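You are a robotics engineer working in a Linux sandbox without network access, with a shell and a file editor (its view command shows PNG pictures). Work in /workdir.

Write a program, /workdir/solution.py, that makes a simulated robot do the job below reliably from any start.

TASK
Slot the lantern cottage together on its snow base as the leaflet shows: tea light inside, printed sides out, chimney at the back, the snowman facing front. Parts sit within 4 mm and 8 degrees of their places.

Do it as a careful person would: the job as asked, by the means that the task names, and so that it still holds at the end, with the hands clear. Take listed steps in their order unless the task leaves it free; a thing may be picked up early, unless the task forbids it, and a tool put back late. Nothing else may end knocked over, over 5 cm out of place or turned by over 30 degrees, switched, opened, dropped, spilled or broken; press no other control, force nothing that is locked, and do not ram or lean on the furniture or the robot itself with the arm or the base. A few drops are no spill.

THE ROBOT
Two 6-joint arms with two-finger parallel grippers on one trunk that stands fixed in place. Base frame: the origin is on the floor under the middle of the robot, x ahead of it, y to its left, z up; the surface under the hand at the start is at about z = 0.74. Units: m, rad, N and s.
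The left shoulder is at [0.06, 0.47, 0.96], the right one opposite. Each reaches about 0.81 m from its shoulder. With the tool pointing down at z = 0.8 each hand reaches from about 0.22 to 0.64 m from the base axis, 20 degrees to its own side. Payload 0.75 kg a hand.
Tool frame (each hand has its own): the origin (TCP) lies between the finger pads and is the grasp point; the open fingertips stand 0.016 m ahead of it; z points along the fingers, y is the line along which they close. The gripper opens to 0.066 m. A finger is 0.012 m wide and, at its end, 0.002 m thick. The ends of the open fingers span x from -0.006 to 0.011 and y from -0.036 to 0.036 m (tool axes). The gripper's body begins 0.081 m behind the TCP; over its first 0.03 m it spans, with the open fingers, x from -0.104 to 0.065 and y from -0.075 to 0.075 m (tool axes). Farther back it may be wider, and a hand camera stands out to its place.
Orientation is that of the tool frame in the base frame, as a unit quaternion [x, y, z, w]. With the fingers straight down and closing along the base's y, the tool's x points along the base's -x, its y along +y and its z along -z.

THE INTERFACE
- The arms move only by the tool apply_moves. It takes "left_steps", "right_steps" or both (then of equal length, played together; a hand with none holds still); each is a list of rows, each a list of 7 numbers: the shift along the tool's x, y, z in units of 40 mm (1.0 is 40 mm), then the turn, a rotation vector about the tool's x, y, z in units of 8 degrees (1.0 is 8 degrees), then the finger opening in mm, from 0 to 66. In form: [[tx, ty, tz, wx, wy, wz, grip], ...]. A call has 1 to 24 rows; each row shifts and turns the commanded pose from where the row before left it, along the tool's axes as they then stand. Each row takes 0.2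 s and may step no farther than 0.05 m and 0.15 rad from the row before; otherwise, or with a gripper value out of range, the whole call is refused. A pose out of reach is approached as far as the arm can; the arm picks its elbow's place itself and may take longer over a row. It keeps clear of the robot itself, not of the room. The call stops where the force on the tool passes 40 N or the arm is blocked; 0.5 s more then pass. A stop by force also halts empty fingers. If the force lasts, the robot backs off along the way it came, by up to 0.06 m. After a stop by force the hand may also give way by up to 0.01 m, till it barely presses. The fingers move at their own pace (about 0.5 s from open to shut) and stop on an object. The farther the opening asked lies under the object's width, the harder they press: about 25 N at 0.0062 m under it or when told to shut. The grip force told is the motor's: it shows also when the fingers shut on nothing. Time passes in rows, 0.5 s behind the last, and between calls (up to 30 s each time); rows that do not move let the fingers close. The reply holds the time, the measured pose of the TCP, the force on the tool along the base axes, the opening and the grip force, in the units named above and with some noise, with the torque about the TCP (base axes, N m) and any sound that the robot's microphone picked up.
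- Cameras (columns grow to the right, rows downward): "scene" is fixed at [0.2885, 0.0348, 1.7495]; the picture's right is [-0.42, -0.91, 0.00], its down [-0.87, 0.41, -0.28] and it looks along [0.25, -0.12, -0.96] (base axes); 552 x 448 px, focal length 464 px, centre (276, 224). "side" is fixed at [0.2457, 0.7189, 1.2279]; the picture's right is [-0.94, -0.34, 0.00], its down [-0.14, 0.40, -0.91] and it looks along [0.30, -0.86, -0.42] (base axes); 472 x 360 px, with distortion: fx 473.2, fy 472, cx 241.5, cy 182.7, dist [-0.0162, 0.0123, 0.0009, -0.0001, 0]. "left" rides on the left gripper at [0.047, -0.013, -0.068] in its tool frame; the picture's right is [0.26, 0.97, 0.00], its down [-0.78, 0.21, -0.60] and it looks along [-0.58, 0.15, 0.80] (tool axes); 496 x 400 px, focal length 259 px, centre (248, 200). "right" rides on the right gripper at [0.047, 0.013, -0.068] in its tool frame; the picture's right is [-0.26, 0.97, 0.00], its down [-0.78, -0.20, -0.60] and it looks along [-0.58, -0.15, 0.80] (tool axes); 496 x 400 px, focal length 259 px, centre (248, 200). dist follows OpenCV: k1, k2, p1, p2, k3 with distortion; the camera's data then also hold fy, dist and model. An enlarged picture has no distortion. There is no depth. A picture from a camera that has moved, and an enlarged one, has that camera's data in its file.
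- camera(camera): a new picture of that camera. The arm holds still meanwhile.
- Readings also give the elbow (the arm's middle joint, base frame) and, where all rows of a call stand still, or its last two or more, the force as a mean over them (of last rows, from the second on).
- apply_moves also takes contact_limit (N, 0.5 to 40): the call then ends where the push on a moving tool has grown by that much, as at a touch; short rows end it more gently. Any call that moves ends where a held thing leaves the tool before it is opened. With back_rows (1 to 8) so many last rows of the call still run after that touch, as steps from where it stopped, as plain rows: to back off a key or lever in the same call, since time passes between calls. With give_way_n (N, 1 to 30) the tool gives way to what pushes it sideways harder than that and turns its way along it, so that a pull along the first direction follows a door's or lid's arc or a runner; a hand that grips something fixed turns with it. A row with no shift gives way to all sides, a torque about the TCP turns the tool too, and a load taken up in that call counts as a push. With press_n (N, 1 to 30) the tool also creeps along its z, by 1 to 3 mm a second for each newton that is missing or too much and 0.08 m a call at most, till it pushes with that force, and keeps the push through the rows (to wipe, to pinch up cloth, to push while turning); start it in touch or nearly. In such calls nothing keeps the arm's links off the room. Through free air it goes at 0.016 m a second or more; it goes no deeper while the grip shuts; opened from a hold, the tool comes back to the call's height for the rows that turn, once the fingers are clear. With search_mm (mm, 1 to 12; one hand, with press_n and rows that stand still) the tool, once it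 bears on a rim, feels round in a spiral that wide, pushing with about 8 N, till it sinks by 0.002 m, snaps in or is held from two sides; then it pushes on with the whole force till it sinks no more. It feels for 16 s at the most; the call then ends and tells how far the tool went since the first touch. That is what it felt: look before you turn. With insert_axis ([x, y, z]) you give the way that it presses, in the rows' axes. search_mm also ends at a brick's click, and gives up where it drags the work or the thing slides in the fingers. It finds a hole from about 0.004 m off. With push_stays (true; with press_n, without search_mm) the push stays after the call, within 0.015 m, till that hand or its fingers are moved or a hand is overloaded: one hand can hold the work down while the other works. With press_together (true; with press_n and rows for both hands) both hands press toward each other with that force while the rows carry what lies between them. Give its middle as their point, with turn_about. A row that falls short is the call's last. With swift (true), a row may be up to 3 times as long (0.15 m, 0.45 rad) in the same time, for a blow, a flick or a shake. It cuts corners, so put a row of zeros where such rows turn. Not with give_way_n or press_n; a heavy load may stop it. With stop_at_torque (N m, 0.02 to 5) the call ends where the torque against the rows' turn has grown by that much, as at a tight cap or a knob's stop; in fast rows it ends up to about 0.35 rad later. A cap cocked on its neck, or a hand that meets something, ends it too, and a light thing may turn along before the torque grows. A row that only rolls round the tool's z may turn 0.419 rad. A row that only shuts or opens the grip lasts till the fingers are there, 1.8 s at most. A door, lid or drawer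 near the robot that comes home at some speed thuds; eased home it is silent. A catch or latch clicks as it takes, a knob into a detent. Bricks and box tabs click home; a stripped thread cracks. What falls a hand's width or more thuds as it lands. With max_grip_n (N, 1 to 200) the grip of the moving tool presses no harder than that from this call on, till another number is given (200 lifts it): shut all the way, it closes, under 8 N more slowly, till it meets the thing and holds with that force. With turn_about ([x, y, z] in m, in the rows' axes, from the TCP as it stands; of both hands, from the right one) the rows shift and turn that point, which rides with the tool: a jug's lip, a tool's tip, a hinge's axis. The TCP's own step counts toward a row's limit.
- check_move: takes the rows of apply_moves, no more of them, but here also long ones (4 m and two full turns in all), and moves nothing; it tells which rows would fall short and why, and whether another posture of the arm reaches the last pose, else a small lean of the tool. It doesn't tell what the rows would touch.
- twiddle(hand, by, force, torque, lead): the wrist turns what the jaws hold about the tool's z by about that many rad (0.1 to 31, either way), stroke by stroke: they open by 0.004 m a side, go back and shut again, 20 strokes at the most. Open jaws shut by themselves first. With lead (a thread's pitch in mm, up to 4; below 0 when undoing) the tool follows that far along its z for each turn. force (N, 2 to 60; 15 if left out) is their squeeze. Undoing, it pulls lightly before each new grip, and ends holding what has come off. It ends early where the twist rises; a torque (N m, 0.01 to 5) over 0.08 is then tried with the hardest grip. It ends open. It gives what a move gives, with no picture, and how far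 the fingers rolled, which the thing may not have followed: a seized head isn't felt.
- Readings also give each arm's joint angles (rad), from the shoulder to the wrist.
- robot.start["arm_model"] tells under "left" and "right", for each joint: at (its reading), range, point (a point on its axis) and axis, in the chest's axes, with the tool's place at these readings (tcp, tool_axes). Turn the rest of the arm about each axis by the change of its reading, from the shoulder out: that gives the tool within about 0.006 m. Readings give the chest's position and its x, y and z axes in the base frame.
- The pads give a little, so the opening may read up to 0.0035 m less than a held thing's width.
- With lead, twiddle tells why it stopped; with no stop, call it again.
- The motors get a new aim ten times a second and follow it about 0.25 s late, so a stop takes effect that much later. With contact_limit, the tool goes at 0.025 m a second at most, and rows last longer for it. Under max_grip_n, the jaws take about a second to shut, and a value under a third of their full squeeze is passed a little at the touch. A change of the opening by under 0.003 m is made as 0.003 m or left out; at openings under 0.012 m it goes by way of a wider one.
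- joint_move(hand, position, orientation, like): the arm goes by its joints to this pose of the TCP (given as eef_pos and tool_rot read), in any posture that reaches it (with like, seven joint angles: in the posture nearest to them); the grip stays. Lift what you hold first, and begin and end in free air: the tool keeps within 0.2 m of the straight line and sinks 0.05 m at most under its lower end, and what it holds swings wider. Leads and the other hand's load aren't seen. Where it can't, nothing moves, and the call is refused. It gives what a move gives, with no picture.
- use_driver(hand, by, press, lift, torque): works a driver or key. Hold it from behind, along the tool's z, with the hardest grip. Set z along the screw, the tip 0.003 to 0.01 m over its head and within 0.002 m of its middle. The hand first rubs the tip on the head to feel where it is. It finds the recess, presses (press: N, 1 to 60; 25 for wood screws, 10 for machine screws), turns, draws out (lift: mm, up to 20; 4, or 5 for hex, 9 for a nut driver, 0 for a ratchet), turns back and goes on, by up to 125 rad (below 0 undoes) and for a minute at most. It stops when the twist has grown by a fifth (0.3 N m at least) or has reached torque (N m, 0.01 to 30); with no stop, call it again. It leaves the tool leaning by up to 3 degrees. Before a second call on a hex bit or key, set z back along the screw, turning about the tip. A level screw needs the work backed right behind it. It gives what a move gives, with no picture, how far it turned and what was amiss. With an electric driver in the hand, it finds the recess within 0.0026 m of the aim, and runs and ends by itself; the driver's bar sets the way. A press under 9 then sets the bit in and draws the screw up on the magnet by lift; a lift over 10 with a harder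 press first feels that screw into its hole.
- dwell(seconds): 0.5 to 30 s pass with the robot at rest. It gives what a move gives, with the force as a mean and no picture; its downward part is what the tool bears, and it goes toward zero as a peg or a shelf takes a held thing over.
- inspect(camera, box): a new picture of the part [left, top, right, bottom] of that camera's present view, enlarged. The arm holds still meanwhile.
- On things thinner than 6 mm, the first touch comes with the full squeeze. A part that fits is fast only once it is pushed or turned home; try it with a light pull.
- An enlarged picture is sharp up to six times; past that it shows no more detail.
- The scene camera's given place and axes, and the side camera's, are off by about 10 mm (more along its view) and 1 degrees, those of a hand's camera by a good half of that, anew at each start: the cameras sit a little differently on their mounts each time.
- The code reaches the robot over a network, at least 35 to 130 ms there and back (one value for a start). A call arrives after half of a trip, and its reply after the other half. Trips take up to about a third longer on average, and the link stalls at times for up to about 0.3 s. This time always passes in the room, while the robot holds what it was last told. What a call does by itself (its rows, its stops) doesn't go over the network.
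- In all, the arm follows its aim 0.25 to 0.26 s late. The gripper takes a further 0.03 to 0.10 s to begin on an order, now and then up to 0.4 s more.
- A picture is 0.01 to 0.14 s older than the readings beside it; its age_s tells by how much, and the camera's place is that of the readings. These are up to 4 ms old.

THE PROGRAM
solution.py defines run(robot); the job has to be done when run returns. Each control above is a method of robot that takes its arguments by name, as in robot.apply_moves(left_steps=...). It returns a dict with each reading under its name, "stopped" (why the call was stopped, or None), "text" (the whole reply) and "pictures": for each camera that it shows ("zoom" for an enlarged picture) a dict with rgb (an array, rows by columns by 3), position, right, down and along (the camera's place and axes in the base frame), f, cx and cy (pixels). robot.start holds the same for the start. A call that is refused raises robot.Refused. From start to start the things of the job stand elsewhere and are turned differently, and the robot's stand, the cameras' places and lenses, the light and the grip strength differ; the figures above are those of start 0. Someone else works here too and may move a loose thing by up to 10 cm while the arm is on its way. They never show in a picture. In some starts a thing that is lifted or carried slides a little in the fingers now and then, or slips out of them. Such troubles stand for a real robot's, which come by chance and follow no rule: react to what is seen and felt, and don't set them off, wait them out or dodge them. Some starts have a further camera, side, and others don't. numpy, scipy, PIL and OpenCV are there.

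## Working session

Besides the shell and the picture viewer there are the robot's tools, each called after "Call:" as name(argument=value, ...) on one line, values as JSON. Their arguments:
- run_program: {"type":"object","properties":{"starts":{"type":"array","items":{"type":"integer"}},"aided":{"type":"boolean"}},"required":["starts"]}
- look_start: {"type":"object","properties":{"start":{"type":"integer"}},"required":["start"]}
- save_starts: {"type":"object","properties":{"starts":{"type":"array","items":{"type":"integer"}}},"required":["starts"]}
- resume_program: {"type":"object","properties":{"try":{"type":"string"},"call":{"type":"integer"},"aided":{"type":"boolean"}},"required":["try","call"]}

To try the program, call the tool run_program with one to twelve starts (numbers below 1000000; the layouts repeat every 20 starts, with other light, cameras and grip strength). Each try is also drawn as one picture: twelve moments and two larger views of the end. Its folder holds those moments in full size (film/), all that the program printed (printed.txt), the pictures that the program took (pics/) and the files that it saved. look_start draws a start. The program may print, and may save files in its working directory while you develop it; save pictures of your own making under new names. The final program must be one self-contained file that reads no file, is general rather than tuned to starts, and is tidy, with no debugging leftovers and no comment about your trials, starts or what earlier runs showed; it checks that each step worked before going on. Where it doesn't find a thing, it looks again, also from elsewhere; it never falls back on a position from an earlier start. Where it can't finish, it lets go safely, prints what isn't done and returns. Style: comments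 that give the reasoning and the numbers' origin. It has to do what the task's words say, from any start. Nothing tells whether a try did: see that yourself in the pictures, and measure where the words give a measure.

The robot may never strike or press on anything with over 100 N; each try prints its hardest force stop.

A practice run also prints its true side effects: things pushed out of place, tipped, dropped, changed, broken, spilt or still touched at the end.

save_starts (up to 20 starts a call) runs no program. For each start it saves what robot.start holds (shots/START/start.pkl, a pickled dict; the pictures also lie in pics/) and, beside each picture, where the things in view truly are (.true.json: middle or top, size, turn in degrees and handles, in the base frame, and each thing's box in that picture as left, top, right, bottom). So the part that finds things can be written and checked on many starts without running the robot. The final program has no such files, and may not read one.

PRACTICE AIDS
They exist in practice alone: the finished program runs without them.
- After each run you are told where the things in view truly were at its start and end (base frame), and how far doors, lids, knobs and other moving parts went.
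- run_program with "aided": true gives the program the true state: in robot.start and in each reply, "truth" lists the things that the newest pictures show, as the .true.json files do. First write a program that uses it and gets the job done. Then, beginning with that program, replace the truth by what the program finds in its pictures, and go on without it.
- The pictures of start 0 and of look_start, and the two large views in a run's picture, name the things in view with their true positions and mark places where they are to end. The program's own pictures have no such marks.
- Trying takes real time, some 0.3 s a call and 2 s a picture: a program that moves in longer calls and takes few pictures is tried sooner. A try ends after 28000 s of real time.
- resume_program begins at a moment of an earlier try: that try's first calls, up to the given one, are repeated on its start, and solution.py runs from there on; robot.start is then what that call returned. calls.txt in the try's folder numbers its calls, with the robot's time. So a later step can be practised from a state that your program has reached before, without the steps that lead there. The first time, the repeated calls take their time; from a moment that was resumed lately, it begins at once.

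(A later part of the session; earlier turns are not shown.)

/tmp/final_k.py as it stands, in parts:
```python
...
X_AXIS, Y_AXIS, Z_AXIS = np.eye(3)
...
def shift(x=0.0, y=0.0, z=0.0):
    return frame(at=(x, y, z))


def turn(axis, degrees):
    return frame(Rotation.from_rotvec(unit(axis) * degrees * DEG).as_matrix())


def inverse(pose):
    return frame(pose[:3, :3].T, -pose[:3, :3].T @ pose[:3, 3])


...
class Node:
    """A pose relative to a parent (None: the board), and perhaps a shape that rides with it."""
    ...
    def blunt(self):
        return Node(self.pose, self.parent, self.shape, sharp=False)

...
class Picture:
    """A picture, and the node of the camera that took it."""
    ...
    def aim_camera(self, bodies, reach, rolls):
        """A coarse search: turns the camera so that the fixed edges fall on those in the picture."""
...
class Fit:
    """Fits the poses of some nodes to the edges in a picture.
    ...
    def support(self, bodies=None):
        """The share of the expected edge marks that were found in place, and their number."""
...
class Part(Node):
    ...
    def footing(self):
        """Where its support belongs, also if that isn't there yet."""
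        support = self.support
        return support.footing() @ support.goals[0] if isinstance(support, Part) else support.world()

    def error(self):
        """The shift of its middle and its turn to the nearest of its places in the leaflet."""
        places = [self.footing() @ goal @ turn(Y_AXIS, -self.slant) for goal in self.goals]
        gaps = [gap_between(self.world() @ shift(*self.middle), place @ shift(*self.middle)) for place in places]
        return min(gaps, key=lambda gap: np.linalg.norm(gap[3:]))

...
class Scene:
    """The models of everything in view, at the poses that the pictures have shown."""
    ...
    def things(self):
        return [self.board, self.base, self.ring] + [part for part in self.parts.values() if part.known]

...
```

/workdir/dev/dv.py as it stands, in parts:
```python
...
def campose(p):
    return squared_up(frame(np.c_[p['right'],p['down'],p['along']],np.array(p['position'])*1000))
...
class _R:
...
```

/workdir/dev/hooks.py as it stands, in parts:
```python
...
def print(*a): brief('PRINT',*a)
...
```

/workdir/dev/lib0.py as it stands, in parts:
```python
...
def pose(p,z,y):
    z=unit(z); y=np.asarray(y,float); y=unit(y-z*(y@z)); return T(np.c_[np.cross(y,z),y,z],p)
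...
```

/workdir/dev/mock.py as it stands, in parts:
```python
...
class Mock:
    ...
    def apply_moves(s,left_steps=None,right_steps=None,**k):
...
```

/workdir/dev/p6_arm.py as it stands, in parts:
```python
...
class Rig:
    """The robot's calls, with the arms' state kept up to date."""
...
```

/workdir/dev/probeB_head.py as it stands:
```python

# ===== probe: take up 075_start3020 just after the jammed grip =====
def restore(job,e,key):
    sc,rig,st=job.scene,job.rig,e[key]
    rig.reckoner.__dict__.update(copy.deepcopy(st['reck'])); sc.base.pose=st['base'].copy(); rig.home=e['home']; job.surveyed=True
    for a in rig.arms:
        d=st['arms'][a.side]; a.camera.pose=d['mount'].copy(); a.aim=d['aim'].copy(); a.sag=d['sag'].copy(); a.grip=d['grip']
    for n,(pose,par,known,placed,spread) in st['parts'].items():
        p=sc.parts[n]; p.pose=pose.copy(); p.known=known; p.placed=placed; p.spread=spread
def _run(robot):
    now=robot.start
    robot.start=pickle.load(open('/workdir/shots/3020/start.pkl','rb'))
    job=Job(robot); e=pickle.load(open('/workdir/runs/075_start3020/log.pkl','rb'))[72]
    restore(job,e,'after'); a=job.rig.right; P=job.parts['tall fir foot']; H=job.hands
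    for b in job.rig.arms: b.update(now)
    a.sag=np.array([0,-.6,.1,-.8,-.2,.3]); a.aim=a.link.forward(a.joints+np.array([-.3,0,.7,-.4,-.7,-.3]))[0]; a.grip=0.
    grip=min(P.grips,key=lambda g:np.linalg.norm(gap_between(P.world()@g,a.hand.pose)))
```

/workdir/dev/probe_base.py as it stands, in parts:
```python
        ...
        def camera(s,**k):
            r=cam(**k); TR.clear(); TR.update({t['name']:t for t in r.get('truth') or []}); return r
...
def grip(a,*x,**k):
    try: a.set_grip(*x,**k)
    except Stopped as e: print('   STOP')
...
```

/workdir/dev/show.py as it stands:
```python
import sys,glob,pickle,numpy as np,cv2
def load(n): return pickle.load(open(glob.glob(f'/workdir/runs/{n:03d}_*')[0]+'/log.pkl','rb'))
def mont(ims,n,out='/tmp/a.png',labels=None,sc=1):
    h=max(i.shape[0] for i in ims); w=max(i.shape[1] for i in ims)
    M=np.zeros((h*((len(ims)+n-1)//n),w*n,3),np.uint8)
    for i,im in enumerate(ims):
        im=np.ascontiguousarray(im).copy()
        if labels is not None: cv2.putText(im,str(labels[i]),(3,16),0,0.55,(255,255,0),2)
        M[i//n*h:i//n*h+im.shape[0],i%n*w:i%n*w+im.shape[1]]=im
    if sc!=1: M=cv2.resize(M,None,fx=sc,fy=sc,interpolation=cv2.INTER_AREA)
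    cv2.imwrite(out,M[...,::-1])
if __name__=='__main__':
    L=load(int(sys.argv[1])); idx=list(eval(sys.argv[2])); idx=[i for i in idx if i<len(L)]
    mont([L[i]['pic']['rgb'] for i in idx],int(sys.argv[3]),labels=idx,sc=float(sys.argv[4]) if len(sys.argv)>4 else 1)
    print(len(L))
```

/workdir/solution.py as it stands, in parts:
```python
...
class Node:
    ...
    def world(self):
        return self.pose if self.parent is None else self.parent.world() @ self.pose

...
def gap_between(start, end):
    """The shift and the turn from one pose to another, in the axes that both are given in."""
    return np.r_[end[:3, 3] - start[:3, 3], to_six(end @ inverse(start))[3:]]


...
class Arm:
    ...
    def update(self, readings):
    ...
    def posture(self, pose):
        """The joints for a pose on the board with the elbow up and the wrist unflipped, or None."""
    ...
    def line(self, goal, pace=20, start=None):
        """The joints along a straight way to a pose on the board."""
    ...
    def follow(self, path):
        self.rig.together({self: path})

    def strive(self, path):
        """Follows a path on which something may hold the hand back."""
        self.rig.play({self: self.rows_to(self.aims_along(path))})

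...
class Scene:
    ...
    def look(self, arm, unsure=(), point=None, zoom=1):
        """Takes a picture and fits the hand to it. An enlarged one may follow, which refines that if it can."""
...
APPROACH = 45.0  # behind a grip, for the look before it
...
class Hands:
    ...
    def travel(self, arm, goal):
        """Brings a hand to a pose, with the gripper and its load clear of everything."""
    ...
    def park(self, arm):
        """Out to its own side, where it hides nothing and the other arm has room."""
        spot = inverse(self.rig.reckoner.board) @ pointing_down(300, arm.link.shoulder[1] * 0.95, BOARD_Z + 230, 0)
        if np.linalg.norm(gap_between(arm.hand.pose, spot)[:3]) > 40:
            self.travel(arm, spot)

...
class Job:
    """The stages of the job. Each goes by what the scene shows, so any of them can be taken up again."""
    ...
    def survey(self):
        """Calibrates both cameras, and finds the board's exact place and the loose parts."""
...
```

View /tmp/a.png

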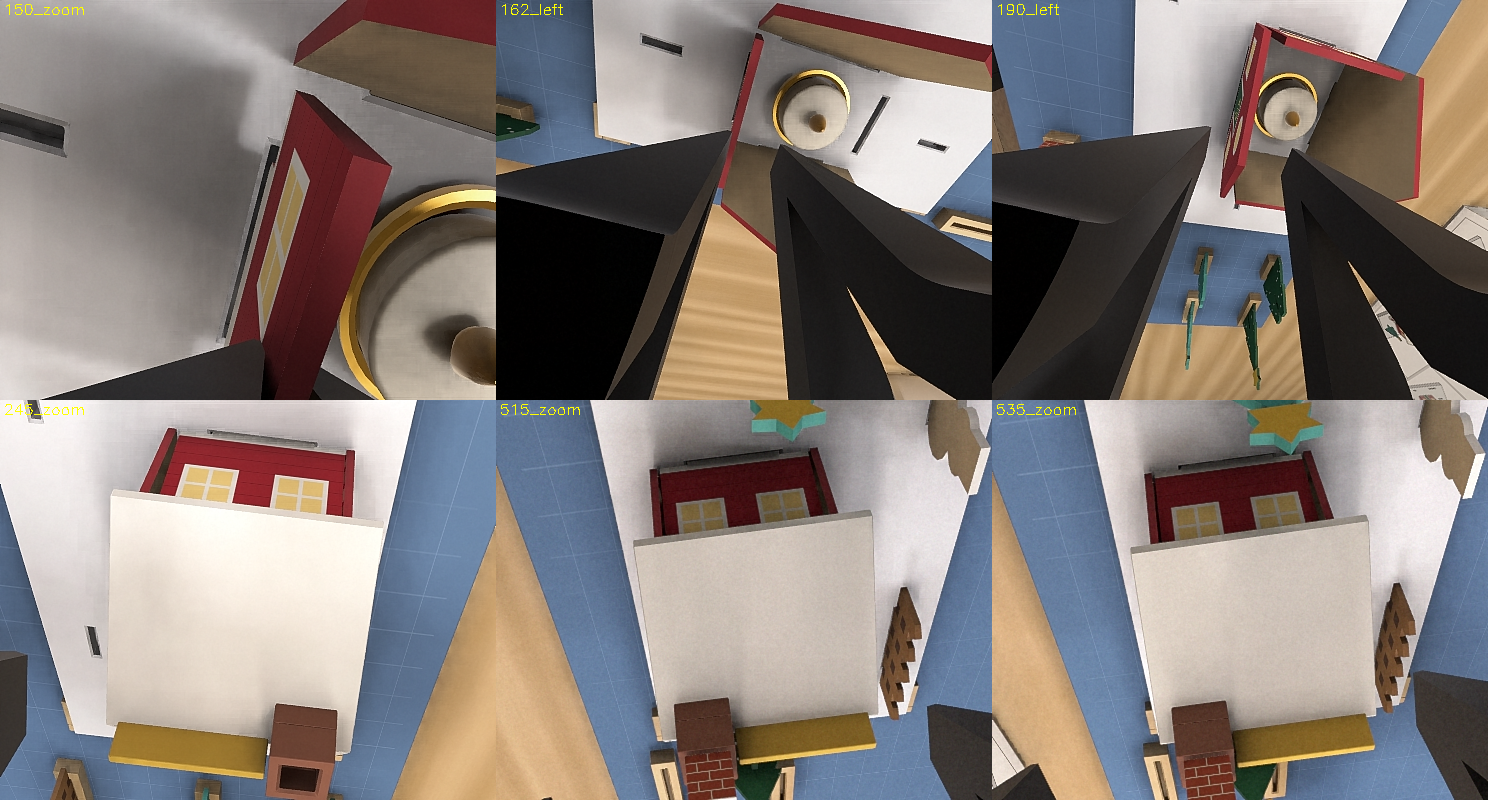

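```bash
cd /workdir; python3 - <<'E'
import cv2,glob,numpy as np
def last(run): return sorted(glob.glob(f'runs/{run}/pics/*_zoom.png'))[-1]
ims=[]
for f,box in ((last('084_start3027'),(130,20,350,150)),(last('084_start3030'),(130,20,350,150)),('runs/084_start3027/pics/162_left.png',(190,20,330,200)),('runs/084_start3027/pics/171_left.png',(0,0,496,400))):
    im=cv2.imread(f)[box[1]:box[3],box[0]:box[2]]; s=min(700/im.shape[1],420/im.shape[0]); im=cv2.resize(im,None,fx=s,fy=s,interpolation=cv2.INTER_CUBIC)
    im=(255*(im/255.)**.7).astype('u1'); c=np.zeros((420,700,3),'u1'); c[:im.shape[0],:im.shape[1]]=im; cv2.putText(c,f[9:],(3,14),0,.5,(0,255,255)); ims.append(c)
cv2.imwrite('/tmp/a.png',np.vstack([np.hstack(ims[:2]),np.hstack(ims[2:])]))
E
sed -n 135,152p runs/084_start3027/calls.txt
```

```text
135 278.2 s apply_moves
136 278.2 s camera
137 285.3 s apply_moves
138 285.4 s camera
139 288.4 s apply_moves
140 289.6 s apply_moves
141 291.5 s apply_moves
142 291.6 s camera
143 296.4 s apply_moves
144 296.5 s camera
145 300.4 s apply_moves
146 300.4 s camera
147 300.7 s inspect
148 302.7 s apply_moves
149 304.1 s apply_moves
150 305.5 s apply_moves
151 306.9 s apply_moves
152 308.2 s apply_moves
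```

View /tmp/a.png

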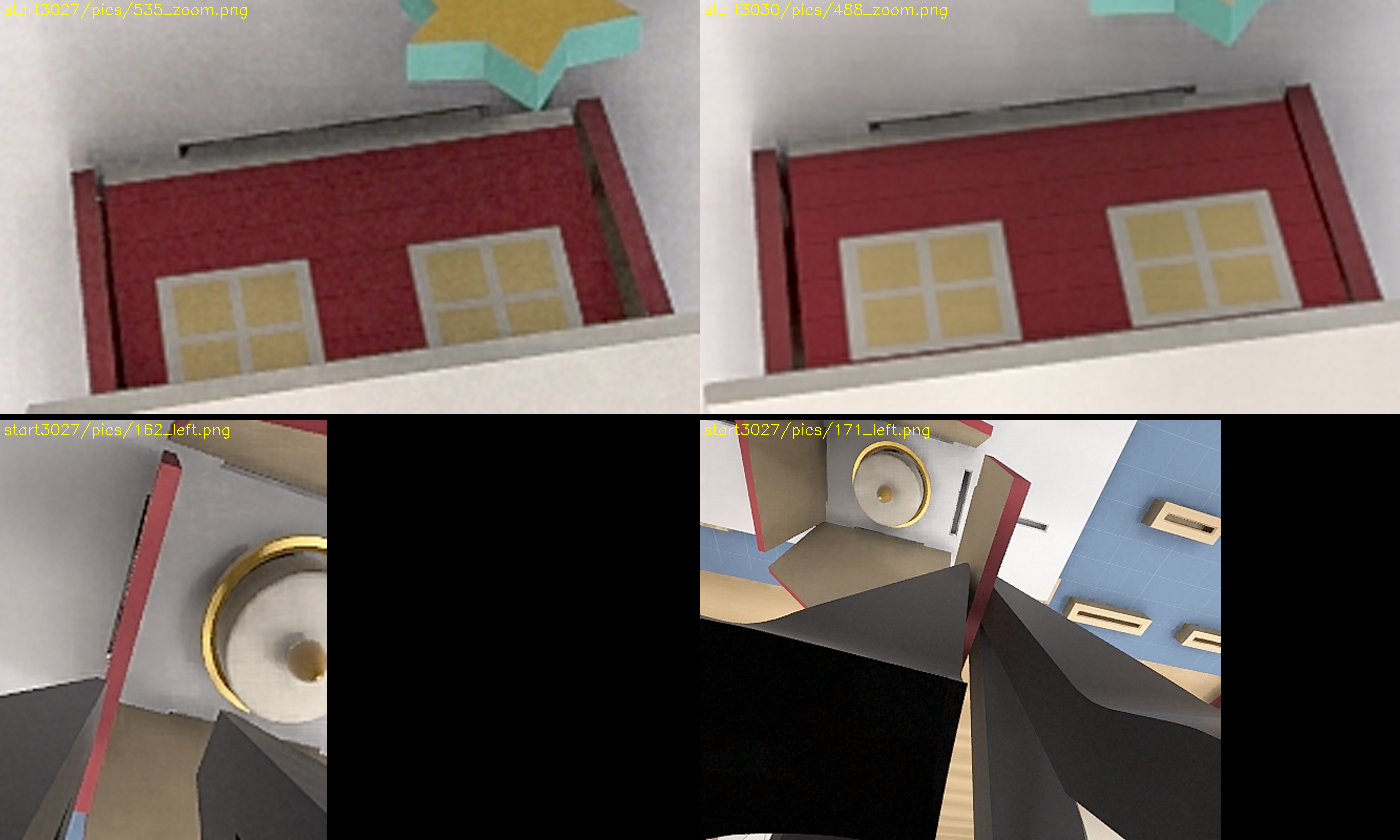

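```bash
cd /workdir; python3 - <<'E'
exec(open('/workdir/dev/dv.py').read())
import json
def shot(run,n):
    f=glob.glob(f'/workdir/runs/{run}/pics/{n:03d}_*.png')[0]; d=json.load(open(f[:-4]+'.json')); d['rgb']=cv2.imread(f)[...,::-1].copy(); return d
sc=Scene(Rig(_R(7),np.eye(4)))
outs=[]
for run,nw,nz,B in (('084_start3027',534,535,shift(509.3,-143.6,750)),('084_start3030',487,488,shift(457.6,-144,750)@turn(Z_AXIS,.5))):
    for p in sc.parts.values(): p.pose=p.footing()@p.goals[0]; p.known=p.placed=True
    W=sc.parts['right wall']; w,z=shot(run,nw),shot(run,nz)
    cam=Node(inverse(B)@campose(w)); bodies=sc.things()+[sc.core]
    pic=Picture(w,cam); pic.aim_camera(bodies,45,np.linspace(-6,6,7))
    f=Fit(pic,[b.blunt() if b is W else b for b in bodies],{cam:[8,8,8,3,3,3]},(16,10,6,4,3)); print(run,'whole',f.support())
    pic=Picture(z,cam)
    f=Fit(pic,[b.blunt() if b is W else b for b in bodies],{cam:[1,1,1,.3,.3,.3],sc.parts['roof']:[2,1,1,1,1,1]},(8,5,3)); print('zoom',f.support(),'roof',sc.parts['roof'].error())
    seat=W.footing()@W.goals[0]
    for lean in (0,4,-4,8,-8):
        W.pose=seat@turn(Y_AXIS,lean)
        f=Fit(pic,[b if b is W else b.blunt() for b in sc.things()],{W:[.5,.5,.3,.3,5,.5]},(5,4,3)); print('  ',lean,f.support(),W.error())
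E
```

```text
084_start3027 whole (0.8337950138504155, 301)
zoom (0.875, 490) roof [ 1.08  0.31 -1.76  0.07  0.39 -0.24]
   0 (0.9866666666666667, 74) [ 0.13 -3.09 -0.08  5.26  0.01 -0.06]
   4 (0.9864864864864865, 73) [ 0.13 -3.12 -0.07  5.36  0.   -0.06]
   -4 (0.9866666666666667, 74) [ 0.12 -3.07 -0.09  5.18  0.01 -0.06]
   8 (0.9864864864864865, 73) [ 0.13 -3.15 -0.07  5.43  0.   -0.06]
   -8 (0.9733333333333334, 73) [ 0.12 -3.05 -0.1   5.1   0.   -0.06]
084_start3030 whole (0.7921686746987951, 263)
zoom (0.874251497005988, 438) roof [ 1.86 -0.41 -1.89  0.33  0.37 -0.07]
   0 (0.9333333333333333, 70) [ 0.3  -0.56 -0.22 -0.09  0.06 -0.12]
   4 (0.9333333333333333, 70) [ 0.3  -0.57 -0.21 -0.03  0.06 -0.12]
   -4 (0.9333333333333333, 70) [ 0.3  -0.54 -0.22 -0.14  0.07 -0.11]
   8 (0.9459459459459459, 70) [ 0.3  -0.59 -0.21  0.03  0.06 -0.12]
   -8 (0.788235294117647, 67) [ 0.28 -0.54 -0.21 -0.17  0.07 -0.1 ]
```

Call:
run_program(starts=[3034,3035,3036,3038,3039,3041,3042,3043], aided=false)

```text
start 3034: the program ran to its end; ended at 747 s after 397 calls; force stops 0; side effects: none; picture: runs/085_start3034/film.png
truly, at the start (base frame, m): back gable middle [0.55, 0.195, 0.807], turned -90.0 degrees; door gable middle [0.55, 0.09, 0.807], turned -90.0 degrees; side wall middle [0.47, 0.195, 0.788], turned -90.0 degrees; side wall middle [0.47, 0.1, 0.788], turned -90.0 degrees; tall fir foot middle [0.55, -0.275, 0.786], turned -90.0 degrees; tall fir top middle [0.55, -0.37, 0.801], turned -90.0 degrees; short fir foot middle [0.47, -0.275, 0.78], turned -90.0 degrees; short fir top middle [0.47, -0.37, 0.791], turned -90.0 degrees; picket fence middle [0.38, -0.28, 0.774], turned -90.0 degrees; snowman middle [0.38, -0.37, 0.783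], turned -90.0 degrees; battery tea light middle [0.373, 0.086, 0.767], turned -86.0 degrees; snowy roof middle [0.316, 0.187, 0.775], turned 160.0 degrees; chimney middle [0.345, -0.16, 0.768], turned -90.0 degrees; snow base middle [0.47, -0.09, 0.759], turned -90.0 degrees; blue project board middle [0.45, -0.09, 0.751], turned -90.0 degrees
truly, at the end (base frame, m): back gable middle [0.51, -0.092, 0.809], turned 90.0 degrees; door gable middle [0.446, -0.092, 0.809], turned -90.0 degrees; side wall middle [0.478, -0.052, 0.79], turned 180.0 degrees; side wall middle [0.478, -0.133, 0.79], turned 0.0 degrees; tall fir foot middle [0.478, -0.004, 0.788], turned -90.0 degrees; tall fir top middle [0.478, -0.005, 0.812], turned 0.0 degrees; short fir foot middle [0.468, -0.179, 0.782], turned -90.0 degrees; short fir top middle [0.468, -0.18, 0.802], turned 0.0 degrees; picket fence middle [0.398, -0.031, 0.776], turned -90.0 degrees; snowman middle [0.401, -0.146, 0.785], turned -90.0 degrees; battery tea light middle [0.478, -0.093, 0.781], turned -71.0 degrees; snowy roof middle [0.477, -0.092, 0.849], turned -90.0 degrees; chimney middle [0.501, -0.091, 0.885], turned 0.0 degrees; folded red t-shirt middle [0.445, 0.605, 0.771], turned -89.0 degrees; folded red t-shirt middle [0.455, 0.609, 0.75], turned -91.0 degrees; blue project board middle [0.432, -0.092, 0.751], turned -90.0 degrees
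The cottage is built.

start 3035: the program ran to its end; ended at 758 s after 406 calls; force stops 0; side effects: none; picture: runs/085_start3035/film.png
truly, at the start (base frame, m): back gable middle [0.6, 0.195, 0.807], turned -90.0 degrees; door gable middle [0.6, 0.09, 0.807], turned -90.0 degrees; side wall middle [0.52, 0.195, 0.788], turned -90.0 degrees; side wall middle [0.52, 0.1, 0.788], turned -90.0 degrees; tall fir foot middle [0.6, -0.275, 0.786], turned -90.0 degrees; tall fir top middle [0.6, -0.37, 0.801], turned -90.0 degrees; short fir foot middle [0.52, -0.275, 0.78], turned -90.0 degrees; short fir top middle [0.52, -0.37, 0.791], turned -90.0 degrees; picket fence middle [0.43, -0.28, 0.774], turned -90.0 degrees; snowman middle [0.43, -0.37, 0.783], turned -90.0 degrees; battery tea light middle [0.415, 0.075, 0.767], turned 90.0 degrees; snowy roof middle [0.382, 0.186, 0.775], turned -172.0 degrees; chimney middle [0.395, -0.16, 0.768], turned -90.0 degrees; snow base middle [0.52, -0.09, 0.759], turned -90.0 degrees; blue project board middle [0.5, -0.09, 0.751], turned -90.0 degrees
truly, at the end (base frame, m): back gable middle [0.561, -0.09, 0.809], turned 90.0 degrees; door gable middle [0.498, -0.09, 0.809], turned -90.0 degrees; side wall middle [0.53, -0.05, 0.79], turned -180.0 degrees; side wall middle [0.53, -0.131, 0.79], turned 0.0 degrees; tall fir foot middle [0.529, -0.002, 0.788], turned -90.0 degrees; tall fir top middle [0.529, -0.002, 0.812], turned 0.0 degrees; short fir foot middle [0.52, -0.178, 0.782], turned -90.0 degrees; short fir top middle [0.52, -0.178, 0.802], turned 0.0 degrees; picket fence middle [0.45, -0.03, 0.776], turned -90.0 degrees; snowman middle [0.453, -0.145, 0.785], turned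 -90.0 degrees; battery tea light middle [0.53, -0.091, 0.781], turned 169.0 degrees; snowy roof middle [0.53, -0.09, 0.849], turned -90.0 degrees; chimney middle [0.553, -0.09, 0.885], turned 0.0 degrees; folded red t-shirt middle [0.495, 0.605, 0.771], turned -89.0 degrees; folded red t-shirt middle [0.505, 0.609, 0.75], turned -91.0 degrees
The cottage is built.

start 3036: the program ran to its end; ended at 739 s after 412 calls; force stops 0; side effects: none; picture: runs/085_start3036/film.png
truly, at the start (base frame, m): back gable middle [0.55, 0.195, 0.807], turned -90.0 degrees; door gable middle [0.55, 0.09, 0.807], turned -90.0 degrees; side wall middle [0.47, 0.195, 0.788], turned -90.0 degrees; side wall middle [0.47, 0.1, 0.788], turned -90.0 degrees; tall fir foot middle [0.55, -0.275, 0.786], turned -90.0 degrees; tall fir top middle [0.55, -0.37, 0.801], turned -90.0 degrees; short fir foot middle [0.47, -0.275, 0.78], turned -90.0 degrees; short fir top middle [0.47, -0.37, 0.791], turned -90.0 degrees; picket fence middle [0.38, -0.28, 0.774], turned -90.0 degrees; snowman middle [0.38, -0.37, 0.783], turned -90.0 degrees; battery tea light middle [0.365, 0.075, 0.767], turned 90.0 degrees; snowy roof middle [0.317, -0.034, 0.78], turned 73.0 degrees; chimney middle [0.345, -0.16, 0.768], turned -90.0 degrees; snow base middle [0.47, -0.09, 0.759], turned -90.0 degrees; blue project board middle [0.45, -0.09, 0.751], turned -90.0 degrees; leaflet middle [0.747, -0.114, 0.873], turned -100.0 degrees
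truly, at the end (base frame, m): back gable middle [0.509, -0.094, 0.809], turned 91.0 degrees; door gable middle [0.446, -0.095, 0.809], turned -89.0 degrees; side wall middle [0.477, -0.055, 0.79], turned -180.0 degrees; side wall middle [0.479, -0.136, 0.79], turned 1.0 degrees; tall fir foot middle [0.477, -0.007, 0.788], turned -89.0 degrees; tall fir top middle [0.477, -0.007, 0.812], turned 1.0 degrees; short fir foot middle [0.469, -0.183, 0.782], turned -89.0 degrees; short fir top middle [0.469, -0.183, 0.802], turned 0.0 degrees; picket fence middle [0.397, -0.036, 0.776], turned -89.0 degrees; snowman middle [0.402, -0.151, 0.785], turned -90.0 degrees; battery tea light middle [0.478, -0.095, 0.781], turned 137.0 degrees; snowy roof middle [0.477, -0.095, 0.849], turned -89.0 degrees; chimney middle [0.501, -0.094, 0.885], turned 1.0 degrees; blue project board middle [0.433, -0.096, 0.751], turned -89.0 degrees; snow base middle [0.453, -0.095, 0.759], turned -89.0 degrees
The cottage is built.

start 3038: the program ran to its end; ended at 803 s after 428 calls; force stops 0; side effects: none; picture: runs/085_start3038/film.png
truly, at the start (base frame, m): back gable middle [0.6, 0.245, 0.807], turned -90.0 degrees; door gable middle [0.6, 0.14, 0.807], turned -90.0 degrees; side wall middle [0.52, 0.245, 0.788], turned -90.0 degrees; side wall middle [0.52, 0.15, 0.788], turned -90.0 degrees; tall fir foot middle [0.6, -0.225, 0.786], turned -90.0 degrees; tall fir top middle [0.6, -0.32, 0.801], turned -90.0 degrees; short fir foot middle [0.52, -0.225, 0.78], turned -90.0 degrees; short fir top middle [0.52, -0.32, 0.791], turned -90.0 degrees; picket fence middle [0.43, -0.23, 0.774], turned -90.0 degrees; snowman middle [0.43, -0.32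, 0.783], turned -90.0 degrees; battery tea light middle [0.409, 0.131, 0.767], turned -119.0 degrees; snowy roof middle [0.42, 0.23, 0.78], turned -90.0 degrees; chimney middle [0.348, -0.126, 0.752], turned -14.0 degrees; snow base middle [0.52, -0.04, 0.759], turned -90.0 degrees; blue project board middle [0.5, -0.04, 0.751], turned -90.0 degrees
truly, at the end (base frame, m): back gable middle [0.562, -0.037, 0.809], turned 92.0 degrees; door gable middle [0.499, -0.04, 0.809], turned -88.0 degrees; side wall middle [0.529, 0.002, 0.79], turned -177.0 degrees; side wall middle [0.532, -0.079, 0.79], turned 2.0 degrees; tall fir foot middle [0.527, 0.049, 0.788], turned -88.0 degrees; tall fir top middle [0.527, 0.049, 0.812], turned 2.0 degrees; short fir foot middle [0.524, -0.127, 0.782], turned -88.0 degrees; short fir top middle [0.524, -0.127, 0.802], turned 2.0 degrees; picket fence middle [0.449, 0.018, 0.776], turned -88.0 degrees; snowman middle [0.456, -0.097, 0.785], turned -88.0 degrees; battery tea light middle [0.531, -0.04, 0.781], turned -44.0 degrees; snowy roof middle [0.529, -0.039, 0.849], turned -88.0 degrees; chimney middle [0.553, -0.038, 0.885], turned -88.0 degrees
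The cottage is built.

start 3039: the program ran to its end; ended at 784 s after 420 calls; force stops 0; side effects: none; picture: runs/085_start3039/film.png
truly, at the start (base frame, m): back gable middle [0.5, 0.195, 0.807], turned -90.0 degrees; door gable middle [0.5, 0.09, 0.807], turned -90.0 degrees; side wall middle [0.42, 0.195, 0.788], turned -90.0 degrees; side wall middle [0.42, 0.1, 0.788], turned -90.0 degrees; tall fir foot middle [0.5, -0.275, 0.786], turned -90.0 degrees; tall fir top middle [0.5, -0.37, 0.801], turned -90.0 degrees; short fir foot middle [0.42, -0.275, 0.78], turned -90.0 degrees; short fir top middle [0.42, -0.37, 0.791], turned -90.0 degrees; picket fence middle [0.33, -0.28, 0.774], turned -90.0 degrees; snowman middle [0.33, -0.37, 0.783], turned -90.0 degrees; battery tea light middle [0.315, 0.075, 0.767], turned 90.0 degrees; snowy roof middle [0.352, 0.191, 0.78], turned 107.0 degrees; chimney middle [0.295, -0.16, 0.768], turned -90.0 degrees; snow base middle [0.42, -0.09, 0.759], turned -90.0 degrees; blue project board middle [0.4, -0.09, 0.751], turned -90.0 degrees; leaflet middle [0.698, -0.068, 0.873], turned -100.0 degrees
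truly, at the end (base frame, m): back gable middle [0.463, -0.093, 0.809], turned 91.0 degrees; door gable middle [0.4, -0.093, 0.809], turned -90.0 degrees; side wall middle [0.431, -0.052, 0.79], turned -179.0 degrees; side wall middle [0.431, -0.133, 0.79], turned 0.0 degrees; tall fir foot middle [0.43, -0.004, 0.788], turned -90.0 degrees; tall fir top middle [0.488, -0.372, 0.801], turned -89.0 degrees; short fir foot middle [0.404, -0.278, 0.781], turned -90.0 degrees; short fir top middle [0.408, -0.373, 0.791], turned -90.0 degrees; picket fence middle [0.318, -0.284, 0.774], turned -90.0 degrees; snowman middle [0.319, -0.374, 0.783], turned -90.0 degrees; battery tea light middle [0.432, -0.093, 0.781], turned 82.0 degrees; snowy roof middle [0.431, -0.093, 0.849], turned -90.0 degrees; chimney middle [0.455, -0.093, 0.885], turned 1.0 degrees; folded red t-shirt middle [0.395, 0.605, 0.771], turned -89.0 degrees; folded red t-shirt middle [0.405, 0.609, 0.75], turned -91.0 degrees; snow base middle [0.406, -0.093, 0.759], turned -90.0 degrees
short fir foot: the short fir foot sticks in its slot
short fir foot: the short fir foot sticks in its slot
short fir foot: the short fir foot sticks in its slot
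short fir foot: the short fir foot sticks in its slot
short fir foot: the short fir foot sticks in its slot
short fir foot: the short fir foot sticks in its slot
short fir foot: the short fir foot sticks in its slot
short fir foot: the short fir foot sticks in its slot
the short fir foot doesn't get to its place
short fir foot: the short fir foot sticks in its slot
short fir foot: the short fir foot sticks in its slot
Giving up: the short fir foot can't be picked up
Not in place: short fir foot, tall fir top, short fir top, snowman, fence.

start 3041: the program ran to its end; ended at 718 s after 384 calls; force stops 0; side effects: none; picture: runs/085_start3041/film.png
truly, at the start (base frame, m): back gable middle [0.5, 0.245, 0.807], turned -90.0 degrees; door gable middle [0.5, 0.14, 0.807], turned -90.0 degrees; side wall middle [0.42, 0.245, 0.788], turned -90.0 degrees; side wall middle [0.42, 0.15, 0.788], turned -90.0 degrees; tall fir foot middle [0.5, -0.225, 0.786], turned -90.0 degrees; tall fir top middle [0.5, -0.32, 0.801], turned -90.0 degrees; short fir foot middle [0.42, -0.225, 0.78], turned -90.0 degrees; short fir top middle [0.42, -0.32, 0.791], turned -90.0 degrees; picket fence middle [0.33, -0.23, 0.774], turned -90.0 degrees; snowman middle [0.33, -0.32, 0.783], turned -90.0 degrees; battery tea light middle [0.302, 0.137, 0.767], turned -130.0 degrees; snowy roof middle [0.32, 0.23, 0.78], turned -90.0 degrees; chimney middle [0.317, -0.126, 0.764], turned 28.0 degrees; snow base middle [0.42, -0.04, 0.759], turned -90.0 degrees; blue project board middle [0.4, -0.04, 0.751], turned -90.0 degrees; leaflet middle [0.697, -0.025, 0.873], turned -84.0 degrees
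truly, at the end (base frame, m): back gable middle [0.463, -0.04, 0.809], turned 90.0 degrees; door gable middle [0.4, -0.04, 0.809], turned -90.0 degrees; side wall middle [0.432, 0.0, 0.79], turned -180.0 degrees; side wall middle [0.432, -0.081, 0.79], turned 0.0 degrees; tall fir foot middle [0.431, 0.048, 0.788], turned -90.0 degrees; tall fir top middle [0.431, 0.048, 0.812], turned 0.0 degrees; short fir foot middle [0.422, -0.128, 0.782], turned -90.0 degrees; short fir top middle [0.422, -0.128, 0.802], turned 0.0 degrees; picket fence middle [0.351, 0.02, 0.776], turned -90.0 degrees; snowman middle [0.355, -0.095, 0.785], turned -90.0 degrees; snowy roof middle [0.43, -0.04, 0.849], turned -90.0 degrees; chimney middle [0.454, -0.039, 0.885], turned 90.0 degrees; folded red t-shirt middle [0.395, 0.655, 0.771], turned -89.0 degrees; folded red t-shirt middle [0.405, 0.659, 0.75], turned -91.0 degrees
The cottage is built.

start 3042: the program ran to its end; ended at 818 s after 433 calls; force stops 0; side effects: none; picture: runs/085_start3042/film.png
truly, at the start (base frame, m): back gable middle [0.55, 0.195, 0.807], turned -90.0 degrees; door gable middle [0.55, 0.09, 0.807], turned -90.0 degrees; side wall middle [0.47, 0.195, 0.788], turned -90.0 degrees; side wall middle [0.47, 0.1, 0.788], turned -90.0 degrees; tall fir foot middle [0.55, -0.275, 0.786], turned -90.0 degrees; tall fir top middle [0.55, -0.37, 0.801], turned -90.0 degrees; short fir foot middle [0.47, -0.275, 0.78], turned -90.0 degrees; short fir top middle [0.47, -0.37, 0.791], turned -90.0 degrees; picket fence middle [0.38, -0.28, 0.774], turned -90.0 degrees; snowman middle [0.38, -0.37, 0.783], turned -90.0 degrees; battery tea light middle [0.365, 0.075, 0.767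], turned 90.0 degrees; snowy roof middle [0.37, 0.18, 0.78], turned -90.0 degrees; chimney middle [0.29, -0.15, 0.754], turned 92.0 degrees; snow base middle [0.47, -0.09, 0.759], turned -90.0 degrees; blue project board middle [0.45, -0.09, 0.751], turned -90.0 degrees; leaflet middle [0.73, -0.04, 0.873], turned -95.0 degrees
truly, at the end (base frame, m): back gable middle [0.508, -0.092, 0.809], turned 90.0 degrees; door gable middle [0.445, -0.092, 0.809], turned -90.0 degrees; side wall middle [0.477, -0.052, 0.79], turned 180.0 degrees; side wall middle [0.477, -0.133, 0.79], turned 0.0 degrees; tall fir foot middle [0.477, -0.004, 0.788], turned -90.0 degrees; tall fir top middle [0.477, -0.004, 0.812], turned 0.0 degrees; short fir foot middle [0.466, -0.18, 0.782], turned -90.0 degrees; short fir top middle [0.466, -0.18, 0.802], turned -1.0 degrees; picket fence middle [0.397, -0.032, 0.776], turned -90.0 degrees; snowman middle [0.4, -0.147, 0.785], turned -90.0 degrees; battery tea light middle [0.477, -0.093, 0.781], turned 164.0 degrees; snowy roof middle [0.476, -0.092, 0.849], turned -90.0 degrees; chimney middle [0.5, -0.092, 0.885], turned 0.0 degrees; folded red t-shirt middle [0.445, 0.605, 0.771], turned -89.0 degrees; blue project board middle [0.431, -0.092, 0.751], turned -90.0 degrees; snow base middle [0.452, -0.092, 0.759], turned -90.0 degrees
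The cottage is built.

start 3043: the program ran to its end; ended at 747 s after 408 calls; force stops 0; side effects: none; picture: runs/085_start3043/film.png
truly, at the start (base frame, m): back gable middle [0.6, 0.245, 0.807], turned -90.0 degrees; door gable middle [0.6, 0.14, 0.807], turned -90.0 degrees; side wall middle [0.52, 0.245, 0.788], turned -90.0 degrees; side wall middle [0.52, 0.15, 0.788], turned -90.0 degrees; tall fir foot middle [0.6, -0.225, 0.786], turned -90.0 degrees; tall fir top middle [0.6, -0.32, 0.801], turned -90.0 degrees; short fir foot middle [0.52, -0.225, 0.78], turned -90.0 degrees; short fir top middle [0.52, -0.32, 0.791], turned -90.0 degrees; picket fence middle [0.43, -0.23, 0.774], turned -90.0 degrees; snowman middle [0.43, -0.32, 0.783], turned -90.0 degrees; battery tea light middle [0.413, 0.14, 0.767], turned -139.0 degrees; snowy roof middle [0.349, 0.234, 0.778], turned 99.0 degrees; chimney middle [0.395, -0.11, 0.768], turned -90.0 degrees; snow base middle [0.52, -0.04, 0.759], turned -90.0 degrees; blue project board middle [0.5, -0.04, 0.751], turned -90.0 degrees
truly, at the end (base frame, m): back gable middle [0.56, -0.042, 0.809], turned 90.0 degrees; door gable middle [0.498, -0.042, 0.809], turned -90.0 degrees; side wall middle [0.528, -0.002, 0.79], turned -179.0 degrees; side wall middle [0.529, -0.083, 0.79], turned 0.0 degrees; tall fir foot middle [0.528, 0.046, 0.788], turned -89.0 degrees; tall fir top middle [0.528, 0.046, 0.812], turned 1.0 degrees; short fir foot middle [0.519, -0.13, 0.782], turned -90.0 degrees; short fir top middle [0.519, -0.13, 0.802], turned 0.0 degrees; picket fence middle [0.449, 0.017, 0.776], turned -90.0 degrees; snowman middle [0.452, -0.097, 0.785], turned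 -90.0 degrees; battery tea light middle [0.529, -0.043, 0.781], turned -92.0 degrees; snowy roof middle [0.529, -0.042, 0.849], turned -90.0 degrees; chimney middle [0.552, -0.042, 0.885], turned -1.0 degrees
The cottage is built.
```

```bash
cd /workdir; cat > dev/probeE.py <<'E'

# ===== probe: force spikes at the closing =====
def _run(robot):
    job=Job(robot); job.survey(); a=job.rig.right; H=job.hands; sc=job.scene; H.park(job.rig.left)
    rng=np.random.default_rng(1); res={}
    def call(ws,d=None,**k):
        rows=[list(np.zeros(3) if d is None else d*0.0005)+[0,0,0,float(w)] for w in ws]
        r=robot._r.apply_moves(right_steps=[[float(x) for x in row] for row in rows],**k); a.update(r); a.grip=float(ws[-1])
        if r['stopped']: a.aim=a.reading
        return r
    kinds={'one':[0]*5,'staged':[6.4]*3+[3.2]*3+[0]*3}
    t0=time.time()
    for name in ('snowman','short fir foot'):
        P=job.parts[name]; grip=next(g for g in P.grips if a.posture(P.world()@g) is not None)
        a.grip=25.; H.travel(a,P.world()@grip@shift(z=-APPROACH)); sc.look(a,[P]); t0=time.time(); k=0
        while time.time()-t0<150:
            goal=P.rack@shift(rng.uniform(-1.5,1.5))@turn(Z_AXIS,rng.uniform(-1.5,1.5))@grip
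            up=a.line(goal@shift(z=-10),10); a.grip=25.; a.follow(up+a.line(goal,10,up[-1])[1:])
            d=np.array([(0,1,0),(0,-1,0),(0,0,1),(0,0,-1)][k//2%4],float); L=(3,6)[k//8%2]
            for kind in list(kinds)[::1 if k%2 else -1]:
                r=call(kinds[kind],d,contact_limit=L)
                res.setdefault((name,kind,L),[]).append(('X' if '40 N' in r['stopped'] else 's') if r['stopped'] else '.')
                if r['stopped'] and 'said' not in res: res['said']=[r['stopped'][:150]]
                call([25])
            k+=1
    for k,v in sorted(res.items(),key=str): builtins.print(k,''.join(v))
E
cat dev/p[1-9]_*.py dev/hooks.py dev/probeE.py > solution.py; python3 -c "import solution"
```

```text
(no output)
```

Call:
run_program(starts=[1], aided=true)

```text
start 1: the program ran to its end; ended at 229 s after 137 calls; force stops 0; side effects: none; picture: runs/086_start1/film.png
truly, at the start (base frame, m): back gable middle [0.5, 0.245, 0.807], turned -90.0 degrees; door gable middle [0.5, 0.14, 0.807], turned -90.0 degrees; side wall middle [0.42, 0.245, 0.788], turned -90.0 degrees; side wall middle [0.42, 0.15, 0.788], turned -90.0 degrees; tall fir foot middle [0.5, -0.225, 0.786], turned -90.0 degrees; tall fir top middle [0.5, -0.32, 0.801], turned -90.0 degrees; short fir foot middle [0.42, -0.225, 0.78], turned -90.0 degrees; short fir top middle [0.42, -0.32, 0.791], turned -90.0 degrees; picket fence middle [0.33, -0.23, 0.774], turned -90.0 degrees; snowman middle [0.33, -0.32, 0.783], turned -90.0 degrees; battery tea light middle [0.302, 0.137, 0.767], turned -130.0 degrees; snowy roof middle [0.32, 0.23, 0.78], turned -90.0 degrees; chimney middle [0.317, -0.126, 0.764], turned 28.0 degrees; snow base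 middle [0.42, -0.04, 0.759], turned -90.0 degrees; blue project board middle [0.4, -0.04, 0.751], turned -90.0 degrees; leaflet middle [0.697, -0.025, 0.873], turned -84.0 degrees
truly, at the end (base frame, m): back gable middle [0.5, 0.245, 0.807], turned -90.0 degrees; door gable middle [0.5, 0.14, 0.807], turned -90.0 degrees; side wall middle [0.42, 0.245, 0.788], turned -90.0 degrees; side wall middle [0.42, 0.15, 0.788], turned -90.0 degrees; tall fir foot middle [0.5, -0.225, 0.786], turned -90.0 degrees; tall fir top middle [0.5, -0.32, 0.801], turned -90.0 degrees; short fir foot middle [0.419, -0.225, 0.78], turned -90.0 degrees; short fir top middle [0.42, -0.32, 0.791], turned -90.0 degrees; picket fence middle [0.33, -0.23, 0.774], turned -90.0 degrees; snowman middle [0.329, -0.32, 0.783], turned -89.0 degrees; battery tea light middle [0.302, 0.137, 0.767], turned -130.0 degrees; snowy roof middle [0.32, 0.23, 0.78], turned -90.0 degrees; chimney middle [0.317, -0.126, 0.764], turned 28.0 degrees; snow base middle [0.42, -0.04, 0.759], turned -90.0 degrees; blue project board middle [0.4, -0.04, 0.751], turned -90.0 degrees; folded red t-shirt middle [0.395, 0.655, 0.771], turned -89.0 degrees
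said stopped in row 7 (right hand): the force on the tool changed by as much as was asked; the commanded pose now lies on the row's line, as far along as t
('short fir foot', 'one', 3) ss.sss.s
('short fir foot', 'one', 6) ...
('short fir foot', 'staged', 3) s.s.s...
('short fir foot', 'staged', 6) .s.
('snowman', 'one', 3) ..s..s..
('snowman', 'one', 6) ....
('snowman', 'staged', 3) .ss.....
('snowman', 'staged', 6) ....

{'apply_moves': 85, 'camera': 6, 'inspect': 5} placed 0 real 392 cpu 25 sim 222 calls 45 pics 7
```

```bash
cd /workdir; cp bak/l/solution.py solution.py
```

```text
(no output)
```

```bash
cd /workdir; python3 - <<'E'
head=open('dev/probeB_head.py').read()
open('dev/probeC.py','w').write(head+'''    sc=job.scene
    def truth(tag):
        r=robot.camera(camera='right')
        T={t['name']:t for t in TRUTH[0]}
        f,t=T.get(P.name),T.get('short fir foot')
        builtins.print(tag,'hand',gap_between(start,a.hand.pose),a.force,'op %.1f'%a.opening,'true',f and t and (np.array(f['centre'])-t['centre'])*1000,f and (f['yaw'],f['tilt']),t and (t['yaw'],t['tilt']))
    start=a.hand.pose.copy()
    def go(pose,pace=5):
        try: a.strive(a.line(pose,pace))
        except Stopped as e: builtins.print('stop',str(e)[30:90])
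    for k in range(3):
        go(shift(z=26)@start); truth('pull')
        for j in range(2):
            a.update(robot.dwell(seconds=15)); truth(' dwelt')
        if a.load<8: break
        go(start); truth('down')
''')
E
cat dev/p[1-9]_*.py dev/hooks.py dev/probeC.py > solution.py; python3 -c "import solution"
```

```text
(no output)
```

Call:
resume_program(try="075_start3020", call=273, aided=true)

```text
start 3020: the program ran to its end; ended at 629 s after 24 calls; force stops 0; side effects: lc fir foot is still touched; picture: runs/087_start3020/film.png
truly, at the start (base frame, m): back gable middle [0.65, 0.245, 0.807], turned -90.0 degrees; door gable middle [0.65, 0.14, 0.807], turned -90.0 degrees; side wall middle [0.57, 0.245, 0.788], turned -90.0 degrees; side wall middle [0.57, 0.15, 0.788], turned -90.0 degrees; tall fir foot middle [0.65, -0.225, 0.786], turned -90.0 degrees; tall fir top middle [0.65, -0.32, 0.801], turned -90.0 degrees; short fir foot middle [0.57, -0.225, 0.78], turned -90.0 degrees; short fir top middle [0.57, -0.32, 0.791], turned -90.0 degrees; picket fence middle [0.48, -0.23, 0.774], turned -90.0 degrees; snowman middle [0.48, -0.32, 0.783], turned -90.0 degrees; battery tea light middle [0.45, 0.127, 0.767], turned 114.0 degrees; snowy roof middle [0.441, 0.217, 0.775], turned 172.0 degrees; chimney middle [0.445, -0.11, 0.768], turned -90.0 degrees; folded red t-shirt middle [0.545, 0.656, 0.771], turned -89.0 degrees; blue project board middle [0.55, -0.04, 0.751], turned -90.0 degrees; folded red t-shirt middle [0.555, 0.66, 0.75], turned -91.0 degrees
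truly, at the end (base frame, m): back gable middle [0.501, -0.245, 0.809], turned 90.0 degrees; door gable middle [0.438, -0.245, 0.809], turned -90.0 degrees; side wall middle [0.47, -0.205, 0.79], turned 180.0 degrees; tall fir foot middle [0.53, -0.431, 0.789], turned -91.0 degrees; tall fir top middle [0.521, -0.525, 0.801], turned -90.0 degrees; short fir foot middle [0.445, -0.43, 0.78], turned -90.0 degrees; short fir top middle [0.442, -0.525, 0.791], turned -90.0 degrees; picket fence middle [0.355, -0.435, 0.774], turned -90.0 degrees; snowman middle [0.353, -0.525, 0.783], turned -90.0 degrees; snowy roof middle [0.467, -0.245, 0.849], turned -90.0 degrees; chimney middle [0.491, -0.245, 0.885], turned 0.0 degrees; snow base middle [0.446, -0.245, 0.759], turned -90.0 degrees; blue project board middle [0.426, -0.245, 0.751], turned -90.0 degrees; leaflet middle [0.832, 0.033, 0.873], turned -87.0 degrees
pull hand [-7.6 -1.1 10.3 -0.5  2.6 -0.9] [  3.8   0.6 -16.6] op 2.6 true [83.  0. 11.] (-91.0, 3) (-90.0, 4)
 dwelt hand [-5.5  0.3 16.  -0.5  1.9 -0.7] [  3.4   1.1 -13.9] op 2.9 true [83.  1. 14.] (-90.0, 4) (-90.0, 5)
 dwelt hand [-4.7  0.9 19.3 -0.5  1.6 -0.7] [  2.3   0.4 -12.7] op 2.9 true [84.  0. 16.] (-90.0, 5) (-89.0, 8)
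down hand [-3.7 -1.6  1.  -0.4  1.5 -1. ] [-6.2  0.5  9. ] op 2.3 true [84.  0.  7.] (-91.0, 1) (-90.0, 0)
pull hand [-6.8 -1.3  9.8 -0.6  2.7 -1.1] [  3.6  -0.2 -17.1] op 2.6 true [84.  0. 11.] (-91.0, 2) (-90.0, 3)
 dwelt hand [-4.6  0.1 15.7 -0.6  2.1 -0.7] [  5.1   0.6 -13.7] op 2.6 true [84.  0. 14.] (-90.0, 3) (-90.0, 4)
 dwelt hand [-3.6  0.6 18.9 -0.5  1.6 -0.7] [  2.6  -0.4 -13.1] op 2.6 true [84.  0. 16.] (-90.0, 4) (-89.0, 5)
down hand [-2.8 -1.4  2.4 -0.4  1.4 -1. ] [-1.7  0.2 12.8] op 2.3 true [85.  0.  8.] (-91.0, 2) (-90.0, 0)
pull hand [-8.  -2.2  8.7 -0.7  2.9 -1. ] [  1.5   0.  -16.7] op 2.6 true [84. -1. 11.] (-91.0, 1) (-90.0, 2)
 dwelt hand [-5.1 -0.9 15.2 -0.5  2.2 -0.8] [  2.7   0.6 -14.9] op 2.6 true [84.  0. 14.] (-91.0, 2) (-90.0, 4)
 dwelt hand [-4.3  0.2 18.7 -0.4  1.8 -0.7] [  1.5   0.1 -12.3] op 2.6 true [84.  0. 15.] (-90.0, 2) (-90.0, 5)
down hand [-3.4 -2.5  3.3 -0.6  1.5 -0.9] [-3.9 -1.7 15.2] op 2.3 true [85. -1.  9.] (-91.0, 2) (-90.0, 0)

{'apply_moves': 59, 'camera': 15, 'dwell': 236} placed 7 real 315 cpu 3 sim 629 calls 24 pics 0
```

```bash
cd /workdir; cp bak/l/solution.py solution.py
```

```text
(no output)
```

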